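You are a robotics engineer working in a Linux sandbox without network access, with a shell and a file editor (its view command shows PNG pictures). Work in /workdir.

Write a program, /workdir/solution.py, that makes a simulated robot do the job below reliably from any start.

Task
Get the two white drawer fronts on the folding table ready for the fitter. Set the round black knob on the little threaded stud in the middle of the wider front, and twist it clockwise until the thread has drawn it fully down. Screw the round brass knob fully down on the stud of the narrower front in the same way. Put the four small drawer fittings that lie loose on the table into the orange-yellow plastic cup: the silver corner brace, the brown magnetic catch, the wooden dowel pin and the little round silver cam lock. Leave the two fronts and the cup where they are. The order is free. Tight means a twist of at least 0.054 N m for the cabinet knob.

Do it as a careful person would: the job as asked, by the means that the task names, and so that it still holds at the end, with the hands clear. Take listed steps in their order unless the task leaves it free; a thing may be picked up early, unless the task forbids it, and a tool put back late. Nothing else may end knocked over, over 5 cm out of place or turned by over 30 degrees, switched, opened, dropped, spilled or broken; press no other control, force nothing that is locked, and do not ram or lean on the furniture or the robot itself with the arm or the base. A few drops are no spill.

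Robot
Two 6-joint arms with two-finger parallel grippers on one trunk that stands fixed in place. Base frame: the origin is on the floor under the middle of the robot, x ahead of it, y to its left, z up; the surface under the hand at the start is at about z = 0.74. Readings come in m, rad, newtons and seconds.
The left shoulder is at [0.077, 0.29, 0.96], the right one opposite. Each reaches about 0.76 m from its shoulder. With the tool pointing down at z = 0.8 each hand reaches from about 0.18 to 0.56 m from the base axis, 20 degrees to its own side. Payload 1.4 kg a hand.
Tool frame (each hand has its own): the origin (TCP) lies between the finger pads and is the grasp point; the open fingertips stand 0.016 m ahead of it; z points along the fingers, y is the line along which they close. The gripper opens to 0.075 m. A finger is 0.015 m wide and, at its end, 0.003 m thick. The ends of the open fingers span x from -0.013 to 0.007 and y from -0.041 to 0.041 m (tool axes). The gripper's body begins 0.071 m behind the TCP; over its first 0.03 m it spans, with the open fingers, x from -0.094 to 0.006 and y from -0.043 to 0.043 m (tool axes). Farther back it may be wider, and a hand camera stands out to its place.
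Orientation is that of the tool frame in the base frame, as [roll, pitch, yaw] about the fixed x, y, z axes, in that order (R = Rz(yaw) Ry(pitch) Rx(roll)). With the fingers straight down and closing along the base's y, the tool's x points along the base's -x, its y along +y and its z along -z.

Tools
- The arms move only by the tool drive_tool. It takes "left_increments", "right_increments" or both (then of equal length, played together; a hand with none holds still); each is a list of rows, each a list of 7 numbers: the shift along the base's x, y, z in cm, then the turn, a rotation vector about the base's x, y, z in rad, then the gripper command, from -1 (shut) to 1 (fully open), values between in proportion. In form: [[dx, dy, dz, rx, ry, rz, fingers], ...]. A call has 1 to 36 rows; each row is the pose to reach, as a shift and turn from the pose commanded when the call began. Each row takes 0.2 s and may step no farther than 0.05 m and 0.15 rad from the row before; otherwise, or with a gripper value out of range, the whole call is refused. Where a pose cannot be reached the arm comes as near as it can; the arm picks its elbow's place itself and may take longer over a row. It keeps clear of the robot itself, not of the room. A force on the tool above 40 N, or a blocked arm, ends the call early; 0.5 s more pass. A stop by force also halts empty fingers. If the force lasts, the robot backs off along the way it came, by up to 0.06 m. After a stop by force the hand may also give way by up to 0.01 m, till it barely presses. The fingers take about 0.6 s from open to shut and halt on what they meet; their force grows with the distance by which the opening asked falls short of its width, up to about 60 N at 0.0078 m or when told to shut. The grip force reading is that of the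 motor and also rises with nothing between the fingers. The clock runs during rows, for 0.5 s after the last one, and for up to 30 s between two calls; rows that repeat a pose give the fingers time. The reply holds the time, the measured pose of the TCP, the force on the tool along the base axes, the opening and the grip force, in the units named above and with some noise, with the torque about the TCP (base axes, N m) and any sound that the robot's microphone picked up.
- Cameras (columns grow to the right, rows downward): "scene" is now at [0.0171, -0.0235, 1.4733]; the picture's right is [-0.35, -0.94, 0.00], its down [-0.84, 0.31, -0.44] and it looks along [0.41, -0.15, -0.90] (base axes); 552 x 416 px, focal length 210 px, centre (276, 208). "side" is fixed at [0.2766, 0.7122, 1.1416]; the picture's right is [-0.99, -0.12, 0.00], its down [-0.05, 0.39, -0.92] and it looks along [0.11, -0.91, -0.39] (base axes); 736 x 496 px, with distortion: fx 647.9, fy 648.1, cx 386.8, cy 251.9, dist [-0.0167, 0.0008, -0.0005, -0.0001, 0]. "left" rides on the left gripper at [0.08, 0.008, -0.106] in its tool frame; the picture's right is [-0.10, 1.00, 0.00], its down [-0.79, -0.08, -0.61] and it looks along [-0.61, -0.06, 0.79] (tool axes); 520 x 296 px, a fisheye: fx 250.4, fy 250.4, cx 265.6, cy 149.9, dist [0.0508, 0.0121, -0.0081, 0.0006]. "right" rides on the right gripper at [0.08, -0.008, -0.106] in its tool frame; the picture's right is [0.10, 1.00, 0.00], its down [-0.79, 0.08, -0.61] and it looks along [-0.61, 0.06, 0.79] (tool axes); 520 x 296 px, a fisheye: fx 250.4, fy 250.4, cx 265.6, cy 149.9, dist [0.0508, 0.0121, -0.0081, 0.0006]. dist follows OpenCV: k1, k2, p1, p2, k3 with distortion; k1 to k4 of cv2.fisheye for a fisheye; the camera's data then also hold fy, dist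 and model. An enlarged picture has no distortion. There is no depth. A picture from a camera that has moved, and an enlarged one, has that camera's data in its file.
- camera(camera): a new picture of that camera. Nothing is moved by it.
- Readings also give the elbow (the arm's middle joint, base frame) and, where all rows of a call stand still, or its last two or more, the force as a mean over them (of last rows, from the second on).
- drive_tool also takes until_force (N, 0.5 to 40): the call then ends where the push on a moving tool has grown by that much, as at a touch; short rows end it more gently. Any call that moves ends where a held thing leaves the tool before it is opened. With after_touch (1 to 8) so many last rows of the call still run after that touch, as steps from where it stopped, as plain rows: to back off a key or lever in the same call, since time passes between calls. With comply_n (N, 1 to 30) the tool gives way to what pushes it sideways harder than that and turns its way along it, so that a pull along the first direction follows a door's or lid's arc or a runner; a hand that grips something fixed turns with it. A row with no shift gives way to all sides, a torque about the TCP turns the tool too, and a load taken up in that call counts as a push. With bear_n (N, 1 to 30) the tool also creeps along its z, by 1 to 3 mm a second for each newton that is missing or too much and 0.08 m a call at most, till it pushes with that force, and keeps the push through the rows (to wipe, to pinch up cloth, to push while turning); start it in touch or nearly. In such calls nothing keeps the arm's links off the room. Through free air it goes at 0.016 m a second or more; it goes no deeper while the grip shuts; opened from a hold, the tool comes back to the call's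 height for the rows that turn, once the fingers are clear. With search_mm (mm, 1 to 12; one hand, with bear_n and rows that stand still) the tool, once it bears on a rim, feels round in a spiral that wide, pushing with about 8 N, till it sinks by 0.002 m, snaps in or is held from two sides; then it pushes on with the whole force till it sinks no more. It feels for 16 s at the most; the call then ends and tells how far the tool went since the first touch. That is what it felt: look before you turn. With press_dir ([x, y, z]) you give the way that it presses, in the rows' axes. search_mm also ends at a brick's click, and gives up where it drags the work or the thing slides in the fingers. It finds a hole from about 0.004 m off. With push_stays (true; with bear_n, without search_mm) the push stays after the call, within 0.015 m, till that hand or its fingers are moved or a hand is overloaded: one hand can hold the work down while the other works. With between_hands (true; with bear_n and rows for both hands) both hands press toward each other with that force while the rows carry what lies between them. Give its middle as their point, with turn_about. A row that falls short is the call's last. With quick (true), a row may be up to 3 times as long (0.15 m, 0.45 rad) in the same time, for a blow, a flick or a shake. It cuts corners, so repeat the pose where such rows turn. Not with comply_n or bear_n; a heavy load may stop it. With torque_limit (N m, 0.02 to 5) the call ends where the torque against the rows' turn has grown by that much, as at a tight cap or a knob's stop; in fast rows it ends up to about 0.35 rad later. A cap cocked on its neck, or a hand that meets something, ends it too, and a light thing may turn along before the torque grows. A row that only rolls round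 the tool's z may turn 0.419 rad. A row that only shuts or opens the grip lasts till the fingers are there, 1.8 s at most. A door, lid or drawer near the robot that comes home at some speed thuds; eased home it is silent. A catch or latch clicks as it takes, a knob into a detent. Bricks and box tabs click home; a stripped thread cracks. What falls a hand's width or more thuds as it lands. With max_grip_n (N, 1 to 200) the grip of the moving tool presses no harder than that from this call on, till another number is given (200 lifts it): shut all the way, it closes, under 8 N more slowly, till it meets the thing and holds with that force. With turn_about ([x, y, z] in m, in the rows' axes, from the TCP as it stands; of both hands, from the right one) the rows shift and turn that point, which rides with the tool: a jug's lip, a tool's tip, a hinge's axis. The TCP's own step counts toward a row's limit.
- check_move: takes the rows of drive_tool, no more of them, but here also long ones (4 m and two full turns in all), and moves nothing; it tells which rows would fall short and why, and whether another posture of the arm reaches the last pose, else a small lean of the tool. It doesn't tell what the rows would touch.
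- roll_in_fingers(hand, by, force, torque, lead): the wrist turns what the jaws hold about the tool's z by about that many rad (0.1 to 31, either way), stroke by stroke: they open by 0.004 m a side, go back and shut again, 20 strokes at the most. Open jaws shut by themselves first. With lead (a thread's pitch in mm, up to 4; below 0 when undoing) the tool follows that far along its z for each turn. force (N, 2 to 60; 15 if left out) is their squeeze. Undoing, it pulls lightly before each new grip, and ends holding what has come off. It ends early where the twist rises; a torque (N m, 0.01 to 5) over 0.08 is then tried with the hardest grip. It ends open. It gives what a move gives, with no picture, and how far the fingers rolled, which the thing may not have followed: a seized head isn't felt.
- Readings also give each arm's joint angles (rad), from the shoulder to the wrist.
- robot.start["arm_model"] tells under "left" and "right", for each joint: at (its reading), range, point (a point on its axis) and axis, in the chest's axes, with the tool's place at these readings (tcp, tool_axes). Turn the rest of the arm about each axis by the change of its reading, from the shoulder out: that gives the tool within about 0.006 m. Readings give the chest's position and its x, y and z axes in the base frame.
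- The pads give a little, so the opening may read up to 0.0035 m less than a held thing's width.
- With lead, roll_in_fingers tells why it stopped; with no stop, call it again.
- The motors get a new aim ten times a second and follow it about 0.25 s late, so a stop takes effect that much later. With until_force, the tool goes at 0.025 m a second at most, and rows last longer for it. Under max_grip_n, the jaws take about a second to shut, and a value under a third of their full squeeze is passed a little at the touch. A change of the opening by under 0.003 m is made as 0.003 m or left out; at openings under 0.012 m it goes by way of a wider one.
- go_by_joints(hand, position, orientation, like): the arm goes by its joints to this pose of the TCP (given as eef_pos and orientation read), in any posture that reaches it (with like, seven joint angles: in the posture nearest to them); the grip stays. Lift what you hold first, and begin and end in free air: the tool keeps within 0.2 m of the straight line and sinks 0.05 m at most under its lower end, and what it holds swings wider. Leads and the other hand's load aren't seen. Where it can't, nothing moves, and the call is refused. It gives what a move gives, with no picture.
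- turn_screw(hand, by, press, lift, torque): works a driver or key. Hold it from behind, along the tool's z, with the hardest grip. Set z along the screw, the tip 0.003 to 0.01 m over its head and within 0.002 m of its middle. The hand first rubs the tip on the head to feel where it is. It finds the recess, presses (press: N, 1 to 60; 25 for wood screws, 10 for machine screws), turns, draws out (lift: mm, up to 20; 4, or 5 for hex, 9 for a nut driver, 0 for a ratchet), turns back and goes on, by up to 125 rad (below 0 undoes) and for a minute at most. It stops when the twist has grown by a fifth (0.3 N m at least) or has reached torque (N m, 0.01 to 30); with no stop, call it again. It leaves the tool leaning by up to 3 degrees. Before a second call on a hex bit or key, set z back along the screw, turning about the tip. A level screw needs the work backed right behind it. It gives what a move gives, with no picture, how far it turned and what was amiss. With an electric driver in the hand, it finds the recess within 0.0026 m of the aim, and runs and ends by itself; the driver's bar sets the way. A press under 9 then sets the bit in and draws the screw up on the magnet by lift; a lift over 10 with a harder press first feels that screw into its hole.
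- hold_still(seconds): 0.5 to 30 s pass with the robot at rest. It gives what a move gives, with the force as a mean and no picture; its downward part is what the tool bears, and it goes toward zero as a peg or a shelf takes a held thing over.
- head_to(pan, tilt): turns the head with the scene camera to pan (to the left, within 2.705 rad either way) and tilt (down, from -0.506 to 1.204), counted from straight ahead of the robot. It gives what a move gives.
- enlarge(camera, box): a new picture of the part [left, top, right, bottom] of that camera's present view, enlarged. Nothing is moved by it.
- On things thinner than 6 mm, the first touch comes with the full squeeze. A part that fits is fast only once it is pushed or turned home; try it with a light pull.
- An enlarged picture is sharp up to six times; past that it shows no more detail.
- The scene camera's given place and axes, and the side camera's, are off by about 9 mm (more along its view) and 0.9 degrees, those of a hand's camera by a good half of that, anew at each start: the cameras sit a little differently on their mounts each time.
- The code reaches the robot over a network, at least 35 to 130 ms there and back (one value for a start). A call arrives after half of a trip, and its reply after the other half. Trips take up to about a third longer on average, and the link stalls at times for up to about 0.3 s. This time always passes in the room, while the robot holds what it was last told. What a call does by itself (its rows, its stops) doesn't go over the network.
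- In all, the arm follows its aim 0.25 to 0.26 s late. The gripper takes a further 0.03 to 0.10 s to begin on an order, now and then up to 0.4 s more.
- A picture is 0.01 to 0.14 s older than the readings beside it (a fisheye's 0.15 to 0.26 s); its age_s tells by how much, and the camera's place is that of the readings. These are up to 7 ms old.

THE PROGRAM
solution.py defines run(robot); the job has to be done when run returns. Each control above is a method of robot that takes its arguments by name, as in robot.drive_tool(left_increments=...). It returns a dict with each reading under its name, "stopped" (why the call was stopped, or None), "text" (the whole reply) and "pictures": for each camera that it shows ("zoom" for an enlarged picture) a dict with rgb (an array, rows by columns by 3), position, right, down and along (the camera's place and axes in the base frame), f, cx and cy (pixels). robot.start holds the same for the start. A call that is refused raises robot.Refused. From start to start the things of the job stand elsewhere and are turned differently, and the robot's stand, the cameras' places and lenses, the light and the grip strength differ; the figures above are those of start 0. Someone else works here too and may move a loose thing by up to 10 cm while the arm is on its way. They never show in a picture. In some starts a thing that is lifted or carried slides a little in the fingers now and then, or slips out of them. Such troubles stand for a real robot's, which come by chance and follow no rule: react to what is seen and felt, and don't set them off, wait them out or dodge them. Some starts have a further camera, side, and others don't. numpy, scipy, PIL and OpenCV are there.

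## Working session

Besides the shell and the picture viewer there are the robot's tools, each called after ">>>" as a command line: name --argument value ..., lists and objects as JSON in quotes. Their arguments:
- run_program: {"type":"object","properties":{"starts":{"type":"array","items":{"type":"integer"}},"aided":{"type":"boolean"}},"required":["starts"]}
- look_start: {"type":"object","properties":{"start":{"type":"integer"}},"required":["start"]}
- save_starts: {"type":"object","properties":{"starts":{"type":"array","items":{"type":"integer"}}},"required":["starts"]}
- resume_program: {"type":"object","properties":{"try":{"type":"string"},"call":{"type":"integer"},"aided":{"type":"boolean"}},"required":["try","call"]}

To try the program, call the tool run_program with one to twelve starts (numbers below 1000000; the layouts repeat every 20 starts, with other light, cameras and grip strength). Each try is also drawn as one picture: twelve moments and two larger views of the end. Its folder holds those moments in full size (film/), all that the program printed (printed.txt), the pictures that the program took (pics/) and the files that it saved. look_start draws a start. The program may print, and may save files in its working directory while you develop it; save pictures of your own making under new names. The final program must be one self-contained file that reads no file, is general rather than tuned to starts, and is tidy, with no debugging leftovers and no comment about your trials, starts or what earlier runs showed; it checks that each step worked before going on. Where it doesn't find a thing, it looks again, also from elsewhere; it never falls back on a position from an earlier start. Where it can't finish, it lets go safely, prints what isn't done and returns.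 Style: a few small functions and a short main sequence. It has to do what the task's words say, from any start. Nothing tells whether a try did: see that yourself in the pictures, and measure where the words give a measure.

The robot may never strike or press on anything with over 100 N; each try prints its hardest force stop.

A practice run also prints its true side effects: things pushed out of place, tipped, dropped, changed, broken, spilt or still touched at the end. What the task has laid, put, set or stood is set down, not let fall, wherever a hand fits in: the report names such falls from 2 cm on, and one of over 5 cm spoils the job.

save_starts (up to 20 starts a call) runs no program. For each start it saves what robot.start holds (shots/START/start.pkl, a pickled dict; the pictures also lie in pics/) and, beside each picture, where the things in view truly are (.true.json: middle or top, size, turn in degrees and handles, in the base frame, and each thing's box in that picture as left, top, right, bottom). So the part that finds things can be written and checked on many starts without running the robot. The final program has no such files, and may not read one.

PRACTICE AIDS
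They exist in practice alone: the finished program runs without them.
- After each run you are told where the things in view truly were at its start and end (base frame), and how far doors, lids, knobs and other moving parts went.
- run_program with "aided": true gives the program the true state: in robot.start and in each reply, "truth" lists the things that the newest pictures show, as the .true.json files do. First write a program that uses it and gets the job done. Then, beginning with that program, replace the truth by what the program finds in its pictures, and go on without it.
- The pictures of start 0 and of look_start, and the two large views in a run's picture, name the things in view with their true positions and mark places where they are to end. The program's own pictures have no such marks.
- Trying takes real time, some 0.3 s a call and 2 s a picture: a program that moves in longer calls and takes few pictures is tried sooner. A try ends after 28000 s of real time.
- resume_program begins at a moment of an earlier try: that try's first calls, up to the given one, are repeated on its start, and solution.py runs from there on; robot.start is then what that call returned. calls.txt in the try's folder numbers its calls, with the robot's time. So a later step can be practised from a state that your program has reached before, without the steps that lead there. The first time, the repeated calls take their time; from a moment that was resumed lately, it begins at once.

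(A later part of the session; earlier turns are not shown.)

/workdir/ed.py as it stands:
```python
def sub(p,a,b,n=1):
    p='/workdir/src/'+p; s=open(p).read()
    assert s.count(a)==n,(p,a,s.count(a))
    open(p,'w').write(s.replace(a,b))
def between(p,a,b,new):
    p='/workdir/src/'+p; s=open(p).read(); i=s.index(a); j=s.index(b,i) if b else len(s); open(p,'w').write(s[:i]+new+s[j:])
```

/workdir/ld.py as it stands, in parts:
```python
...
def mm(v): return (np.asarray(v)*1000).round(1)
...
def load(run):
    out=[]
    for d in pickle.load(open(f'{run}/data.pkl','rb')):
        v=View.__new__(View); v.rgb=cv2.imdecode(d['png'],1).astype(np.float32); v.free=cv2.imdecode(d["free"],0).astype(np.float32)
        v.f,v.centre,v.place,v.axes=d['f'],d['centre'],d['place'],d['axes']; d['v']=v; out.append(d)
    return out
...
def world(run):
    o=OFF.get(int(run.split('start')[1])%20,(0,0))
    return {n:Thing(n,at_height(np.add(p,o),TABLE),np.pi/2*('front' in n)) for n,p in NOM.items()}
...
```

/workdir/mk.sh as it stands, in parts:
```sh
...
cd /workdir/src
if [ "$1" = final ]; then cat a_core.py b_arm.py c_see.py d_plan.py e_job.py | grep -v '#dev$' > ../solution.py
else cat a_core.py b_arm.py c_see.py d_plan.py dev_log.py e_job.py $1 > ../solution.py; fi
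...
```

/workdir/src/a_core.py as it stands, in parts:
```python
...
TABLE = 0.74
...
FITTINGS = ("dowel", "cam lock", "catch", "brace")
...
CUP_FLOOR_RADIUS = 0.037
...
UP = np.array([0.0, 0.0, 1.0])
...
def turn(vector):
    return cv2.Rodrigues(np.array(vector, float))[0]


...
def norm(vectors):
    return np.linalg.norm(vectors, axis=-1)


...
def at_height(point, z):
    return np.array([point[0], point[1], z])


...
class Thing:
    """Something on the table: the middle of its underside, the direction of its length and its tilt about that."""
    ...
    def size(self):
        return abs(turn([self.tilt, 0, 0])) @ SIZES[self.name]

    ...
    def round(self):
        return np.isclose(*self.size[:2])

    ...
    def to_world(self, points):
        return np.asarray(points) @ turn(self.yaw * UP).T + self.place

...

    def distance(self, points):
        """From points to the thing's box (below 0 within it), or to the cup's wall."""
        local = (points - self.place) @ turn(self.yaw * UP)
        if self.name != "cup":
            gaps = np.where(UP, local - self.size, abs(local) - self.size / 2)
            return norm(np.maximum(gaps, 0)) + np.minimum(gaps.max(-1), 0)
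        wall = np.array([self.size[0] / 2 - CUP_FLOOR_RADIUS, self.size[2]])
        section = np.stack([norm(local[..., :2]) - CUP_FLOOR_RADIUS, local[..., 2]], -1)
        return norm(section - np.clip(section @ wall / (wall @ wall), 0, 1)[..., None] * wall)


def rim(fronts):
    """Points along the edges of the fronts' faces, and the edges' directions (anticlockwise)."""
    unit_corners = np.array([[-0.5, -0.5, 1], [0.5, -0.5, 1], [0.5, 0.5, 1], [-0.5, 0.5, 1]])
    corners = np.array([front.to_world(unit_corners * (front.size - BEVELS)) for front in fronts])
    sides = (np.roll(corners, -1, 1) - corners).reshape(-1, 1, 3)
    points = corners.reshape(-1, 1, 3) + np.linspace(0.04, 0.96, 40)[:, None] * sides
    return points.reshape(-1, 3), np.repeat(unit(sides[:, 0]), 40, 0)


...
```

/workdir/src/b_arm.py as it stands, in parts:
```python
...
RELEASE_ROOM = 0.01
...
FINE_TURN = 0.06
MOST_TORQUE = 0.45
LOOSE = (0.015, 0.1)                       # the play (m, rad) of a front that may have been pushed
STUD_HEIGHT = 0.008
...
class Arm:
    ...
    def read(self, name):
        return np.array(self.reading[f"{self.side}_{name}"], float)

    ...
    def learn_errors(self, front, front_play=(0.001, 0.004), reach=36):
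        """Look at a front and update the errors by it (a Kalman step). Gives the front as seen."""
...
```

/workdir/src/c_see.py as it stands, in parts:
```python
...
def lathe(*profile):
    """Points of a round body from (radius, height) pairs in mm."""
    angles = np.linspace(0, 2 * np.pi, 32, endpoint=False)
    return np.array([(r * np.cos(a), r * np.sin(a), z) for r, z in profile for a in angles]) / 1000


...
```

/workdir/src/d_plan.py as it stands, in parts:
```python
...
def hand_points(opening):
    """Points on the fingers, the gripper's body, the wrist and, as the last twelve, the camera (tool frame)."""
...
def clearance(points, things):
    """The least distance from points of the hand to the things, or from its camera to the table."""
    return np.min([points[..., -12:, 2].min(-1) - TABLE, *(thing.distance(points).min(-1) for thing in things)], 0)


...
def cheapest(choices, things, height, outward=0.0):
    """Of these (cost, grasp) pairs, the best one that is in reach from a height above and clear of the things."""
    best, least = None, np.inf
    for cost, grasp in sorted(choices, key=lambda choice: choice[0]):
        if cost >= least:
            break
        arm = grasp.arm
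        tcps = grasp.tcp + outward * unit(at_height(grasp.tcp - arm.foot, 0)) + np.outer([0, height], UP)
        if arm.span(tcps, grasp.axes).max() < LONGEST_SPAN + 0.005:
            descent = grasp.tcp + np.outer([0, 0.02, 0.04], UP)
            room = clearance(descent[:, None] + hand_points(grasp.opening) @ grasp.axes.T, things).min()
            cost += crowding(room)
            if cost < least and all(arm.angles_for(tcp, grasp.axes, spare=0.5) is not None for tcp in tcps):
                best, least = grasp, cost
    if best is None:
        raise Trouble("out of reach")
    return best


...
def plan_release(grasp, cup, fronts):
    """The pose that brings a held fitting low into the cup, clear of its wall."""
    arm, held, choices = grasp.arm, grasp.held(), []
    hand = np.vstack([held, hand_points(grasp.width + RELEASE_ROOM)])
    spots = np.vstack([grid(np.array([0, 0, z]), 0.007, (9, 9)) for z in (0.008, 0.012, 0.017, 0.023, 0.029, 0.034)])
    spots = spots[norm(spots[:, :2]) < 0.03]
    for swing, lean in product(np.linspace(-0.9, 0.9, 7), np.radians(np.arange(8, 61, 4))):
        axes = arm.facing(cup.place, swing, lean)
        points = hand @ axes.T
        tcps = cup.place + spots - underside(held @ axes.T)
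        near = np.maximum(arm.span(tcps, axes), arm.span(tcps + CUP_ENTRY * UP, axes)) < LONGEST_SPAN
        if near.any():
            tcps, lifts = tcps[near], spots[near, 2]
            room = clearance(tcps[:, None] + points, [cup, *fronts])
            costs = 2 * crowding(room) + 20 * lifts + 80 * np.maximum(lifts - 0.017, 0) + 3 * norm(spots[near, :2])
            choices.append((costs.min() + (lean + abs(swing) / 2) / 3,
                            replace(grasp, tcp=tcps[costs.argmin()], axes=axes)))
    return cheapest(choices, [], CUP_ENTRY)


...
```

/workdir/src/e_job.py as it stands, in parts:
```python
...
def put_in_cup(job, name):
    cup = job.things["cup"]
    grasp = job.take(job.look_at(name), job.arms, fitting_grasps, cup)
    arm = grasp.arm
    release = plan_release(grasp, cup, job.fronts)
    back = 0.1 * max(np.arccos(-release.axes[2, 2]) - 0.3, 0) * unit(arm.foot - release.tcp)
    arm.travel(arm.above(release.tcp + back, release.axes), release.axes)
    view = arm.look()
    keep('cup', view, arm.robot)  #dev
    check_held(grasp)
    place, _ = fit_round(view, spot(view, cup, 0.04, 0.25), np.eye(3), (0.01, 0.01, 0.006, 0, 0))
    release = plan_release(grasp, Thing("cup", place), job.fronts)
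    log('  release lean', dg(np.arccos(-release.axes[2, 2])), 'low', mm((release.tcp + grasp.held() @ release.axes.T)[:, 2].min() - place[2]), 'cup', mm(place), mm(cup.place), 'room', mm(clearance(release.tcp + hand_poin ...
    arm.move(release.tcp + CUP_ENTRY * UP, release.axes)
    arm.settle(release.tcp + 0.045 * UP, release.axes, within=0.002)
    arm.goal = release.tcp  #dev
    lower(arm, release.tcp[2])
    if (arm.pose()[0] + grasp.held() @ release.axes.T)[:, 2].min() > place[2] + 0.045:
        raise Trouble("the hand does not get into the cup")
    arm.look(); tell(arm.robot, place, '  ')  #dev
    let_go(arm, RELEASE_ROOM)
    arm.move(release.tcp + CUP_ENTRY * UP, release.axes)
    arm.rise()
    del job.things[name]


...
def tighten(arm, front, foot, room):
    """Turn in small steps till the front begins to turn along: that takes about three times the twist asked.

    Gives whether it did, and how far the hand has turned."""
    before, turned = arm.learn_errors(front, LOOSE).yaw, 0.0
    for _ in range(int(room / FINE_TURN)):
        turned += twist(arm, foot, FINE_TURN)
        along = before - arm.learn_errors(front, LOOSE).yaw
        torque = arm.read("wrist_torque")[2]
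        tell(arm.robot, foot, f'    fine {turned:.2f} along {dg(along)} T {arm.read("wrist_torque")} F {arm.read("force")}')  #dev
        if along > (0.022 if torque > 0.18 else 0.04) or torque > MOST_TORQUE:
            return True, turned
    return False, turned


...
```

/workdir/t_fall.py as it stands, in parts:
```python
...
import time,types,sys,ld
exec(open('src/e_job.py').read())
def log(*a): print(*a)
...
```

View /tmp/m.png

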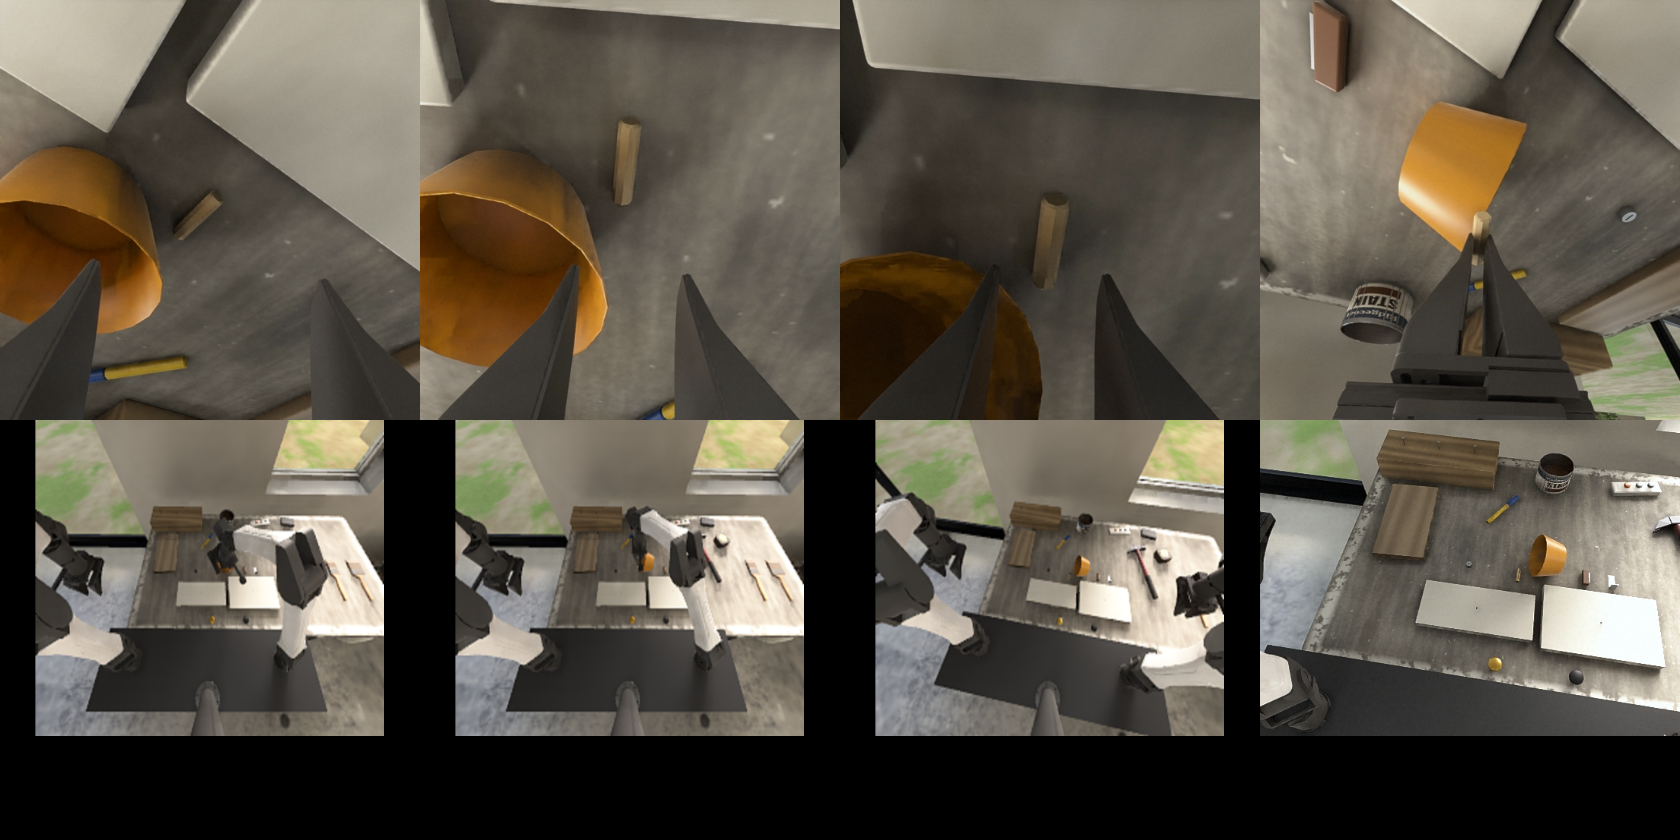

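```bash
cd /workdir; python3 - <<'E'
from ed import *
between('a_core.py','    def distance(self, points):','def rim(fronts):','''    def distance(self, points):
        """From points to the thing's box, or to the cup's wall; below 0 within."""
        local = (points - self.place) @ turn(self.yaw * UP)
        if self.name != "cup":
            gaps = np.where(UP, local - self.size, abs(local) - self.size / 2)
            return norm(np.maximum(gaps, 0)) + np.minimum(gaps.max(-1), 0)
        wall = np.array([self.size[0] / 2 - CUP_FLOOR_RADIUS, self.size[2]])
        section = np.stack([norm(local[..., :2]) - CUP_FLOOR_RADIUS, local[..., 2]], -1)
        away = section - np.clip(section @ wall / (wall @ wall), 0, 1)[..., None] * wall
        return np.where((away[..., 0] < 0) & (local[..., 2] < wall[1]), -norm(away), norm(away))


''')
sub('d_plan.py','''            room = clearance(tcps[:, None] + points, [cup, *fronts])
''','''            placed = tcps[:, None] + points
            room = np.minimum(abs(cup.distance(placed)).min(1), clearance(placed, fronts))
''')
sub('d_plan.py','np.outer([0, 0.02, 0.04], UP)','np.outer([0, 0.02, 0.04, 0.06], UP)')
sub('e_job.py',"""'room', mm(clearance(release.tcp + hand_points(grasp.width + RELEASE_ROOM) @ release.axes.T, [Thing('cup', place)])))""","""'room', mm(abs(Thing('cup', place).distance(release.tcp + hand_points(grasp.width + RELEASE_ROOM) @ release.axes.T)).min()))""")
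sub('e_job.py','''    """Turn in small steps till the front begins to turn along: that takes about three times the twist asked.

    Gives whether it did, and how far the hand has turned."""
    before, turned = arm.learn_errors(front, LOOSE).yaw, 0.0
''','''    """Turn in small steps till the front turns along or the fingers slip: either takes well over the twist asked.

    Gives whether the knob is tight, and how far the hand has turned."""
    before, turned, torques = arm.learn_errors(front, LOOSE).yaw, 0.0, [0.0] * 8
''')
sub('e_job.py','''        torque = arm.read("wrist_torque")[2]
''','''        torques.append(arm.read("wrist_torque")[2])
''')
sub('e_job.py','''        if along > (0.022 if torque > 0.18 else 0.04) or torque > MOST_TORQUE:
            return True, turned
    return False, turned''','''        if along > (0.022 if torques[-1] > 0.18 else 0.04) or torques[-1] > MOST_TORQUE:
            return True, turned
    return np.median(torques[-8:]) > SLIP_TORQUE, turned''')
sub('b_arm.py','MOST_TORQUE = 0.45\n','SLIP_TORQUE, MOST_TORQUE = 0.26, 0.45\n')
E
cat > t_moves.py <<'E'
from ld import *
TN={'corner brace':'brace','magnetic catch':'catch','dowel pin':'dowel','cam lock':'cam lock','parts cup':'cup','deep drawer front':'wide front','small drawer front':'narrow front'}
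for f in sorted(glob.glob('runs/0[01][0-9]_*/data.pkl')):
    run=os.path.dirname(f)
    if run[5:8] in('013','016','018'): continue
    W=world(run); done=set()
    for d in pickle.load(open(f,'rb')):
        for t in d.get('truth') or []:
            n=TN.get(t['name'])
            if n and n not in done and t['tilt']<5 and t['centre'][2]<(0.7475 if n in FITTINGS else 0.772) and norm(np.array(t['centre'][:2])-W[n].place[:2])>0.025:
                done.add(n); th=Thing(n,at_height(t['centre'],TABLE),np.radians(t['yaw'])); dc=norm((th.place-W['cup'].place)[:2])
                if n in FITTINGS and dc<0.04: continue
                s=th.size/2; ring=th.to_world([[a*s[0],b*s[1],.005] for a in np.linspace(-1,1,21) for b in np.linspace(-1,1,21)]) if n!='cup' else th.place+lathe((54,5))
                gaps={m:(norm((ring-o.place)[:,:2]).min()-.054 if m=='cup' else o.distance(ring).min()) for m,o in W.items() if m!=n}
                print(run[5:],n,mm(th.place-W[n].place)[:2].round(),t['yaw'],{m:round(g*1000) for m,g in gaps.items() if g<0.045})
E
python3 t_moves.py
```

```text
006_start16 catch [ 60. -38.] -2.0 {'brace': 24}
007_start11 narrow front [26. 54.] 90.0 {'cup': 44, 'dowel': 24, 'cam lock': 36}
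008_start0 dowel [ 22. -47.] -1.0 {'cup': 14}
008_start0 cup [ 12. -33.] 2.0 {'wide front': 23, 'catch': 26}
010_start27 wide front [ -8. -76.] 90.0 {'catch': 31, 'brace': 33, 'black knob': 31}
010_start27 cup [-2. 28.] 2.0 {'wide front': 20, 'narrow front': 44, 'dowel': 34}
010_start34 narrow front [18. 67.] 90.0 {'dowel': 32, 'cam lock': 45}
011_start46 narrow front [36. 82.] 90.0 {'dowel': 14, 'cam lock': 27}
012_start64 cam lock [70. 67.] -1.0 {}
012_start68 cup [ 60. -35.] 0.0 {'catch': 43}
017_start100 catch [70. -9.] 0.0 {}
017_start103 brace [  4. -59.] 4.0 {'wide front': 28}
017_start108 brace [36. 78.] -3.0 {'catch': -6}
019_start142 dowel [-17. -51.] -1.0 {'narrow front': 33, 'cup': 15}
019_start143 dowel [91. 29.] -9.0 {}
019_start155 dowel [ 64. -30.] -1.0 {'cup': 33}
019_start156 dowel [ -9. -61.] -3.0 {'narrow front': 41, 'cup': 3}
```

```bash
cd /workdir && ls && cat mk.sh && wc -l src/*.py
```

```text
__pycache__
base.py
ed.py
fit1.py
fit2.py
fit3.py
kin.py
ld.py
mk.sh
mont.py
pics
runs
sh.sh
shots
solution.py
src
src_old1
src_old2
src_old3
src_old4
src_old5
src_old6
start0
t_a.py
t_black.py
t_br.py
t_cal.py
t_cal2.py
t_cam.py
t_cam2.py
t_cup.py
t_cup2.py
t_det.py
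t_dim.py
t_dim2.py
t_eng.py
t_fall.py
t_fetch.py
t_knob.py
t_last.py
t_look.py
t_low.py
t_mkcal.py
t_moves.py
t_mute.py
t_plan.py
t_post.py
t_spot.py
t_stud.py
t_surv.py
t_v.py
t_w.py
t_x.py
tab.py
#!/bin/bash
# mk.sh [final | extra.py]
cd /workdir/src
if [ "$1" = final ]; then cat a_core.py b_arm.py c_see.py d_plan.py e_job.py | grep -v '#dev$' > ../solution.py
else cat a_core.py b_arm.py c_see.py d_plan.py dev_log.py e_job.py $1 > ../solution.py; fi
python3 -m py_compile ../solution.py && wc -l ../solution.py
  216 src/a_core.py
  250 src/b_arm.py
  278 src/c_see.py
  187 src/d_plan.py
   33 src/dev_data.py
   28 src/dev_drop.py
   13 src/dev_drop2.py
   32 src/dev_knob.py
   25 src/dev_knob2.py
   31 src/dev_log.py
   18 src/dev_settle.py
  458 src/e_job.py
 1569 total
```

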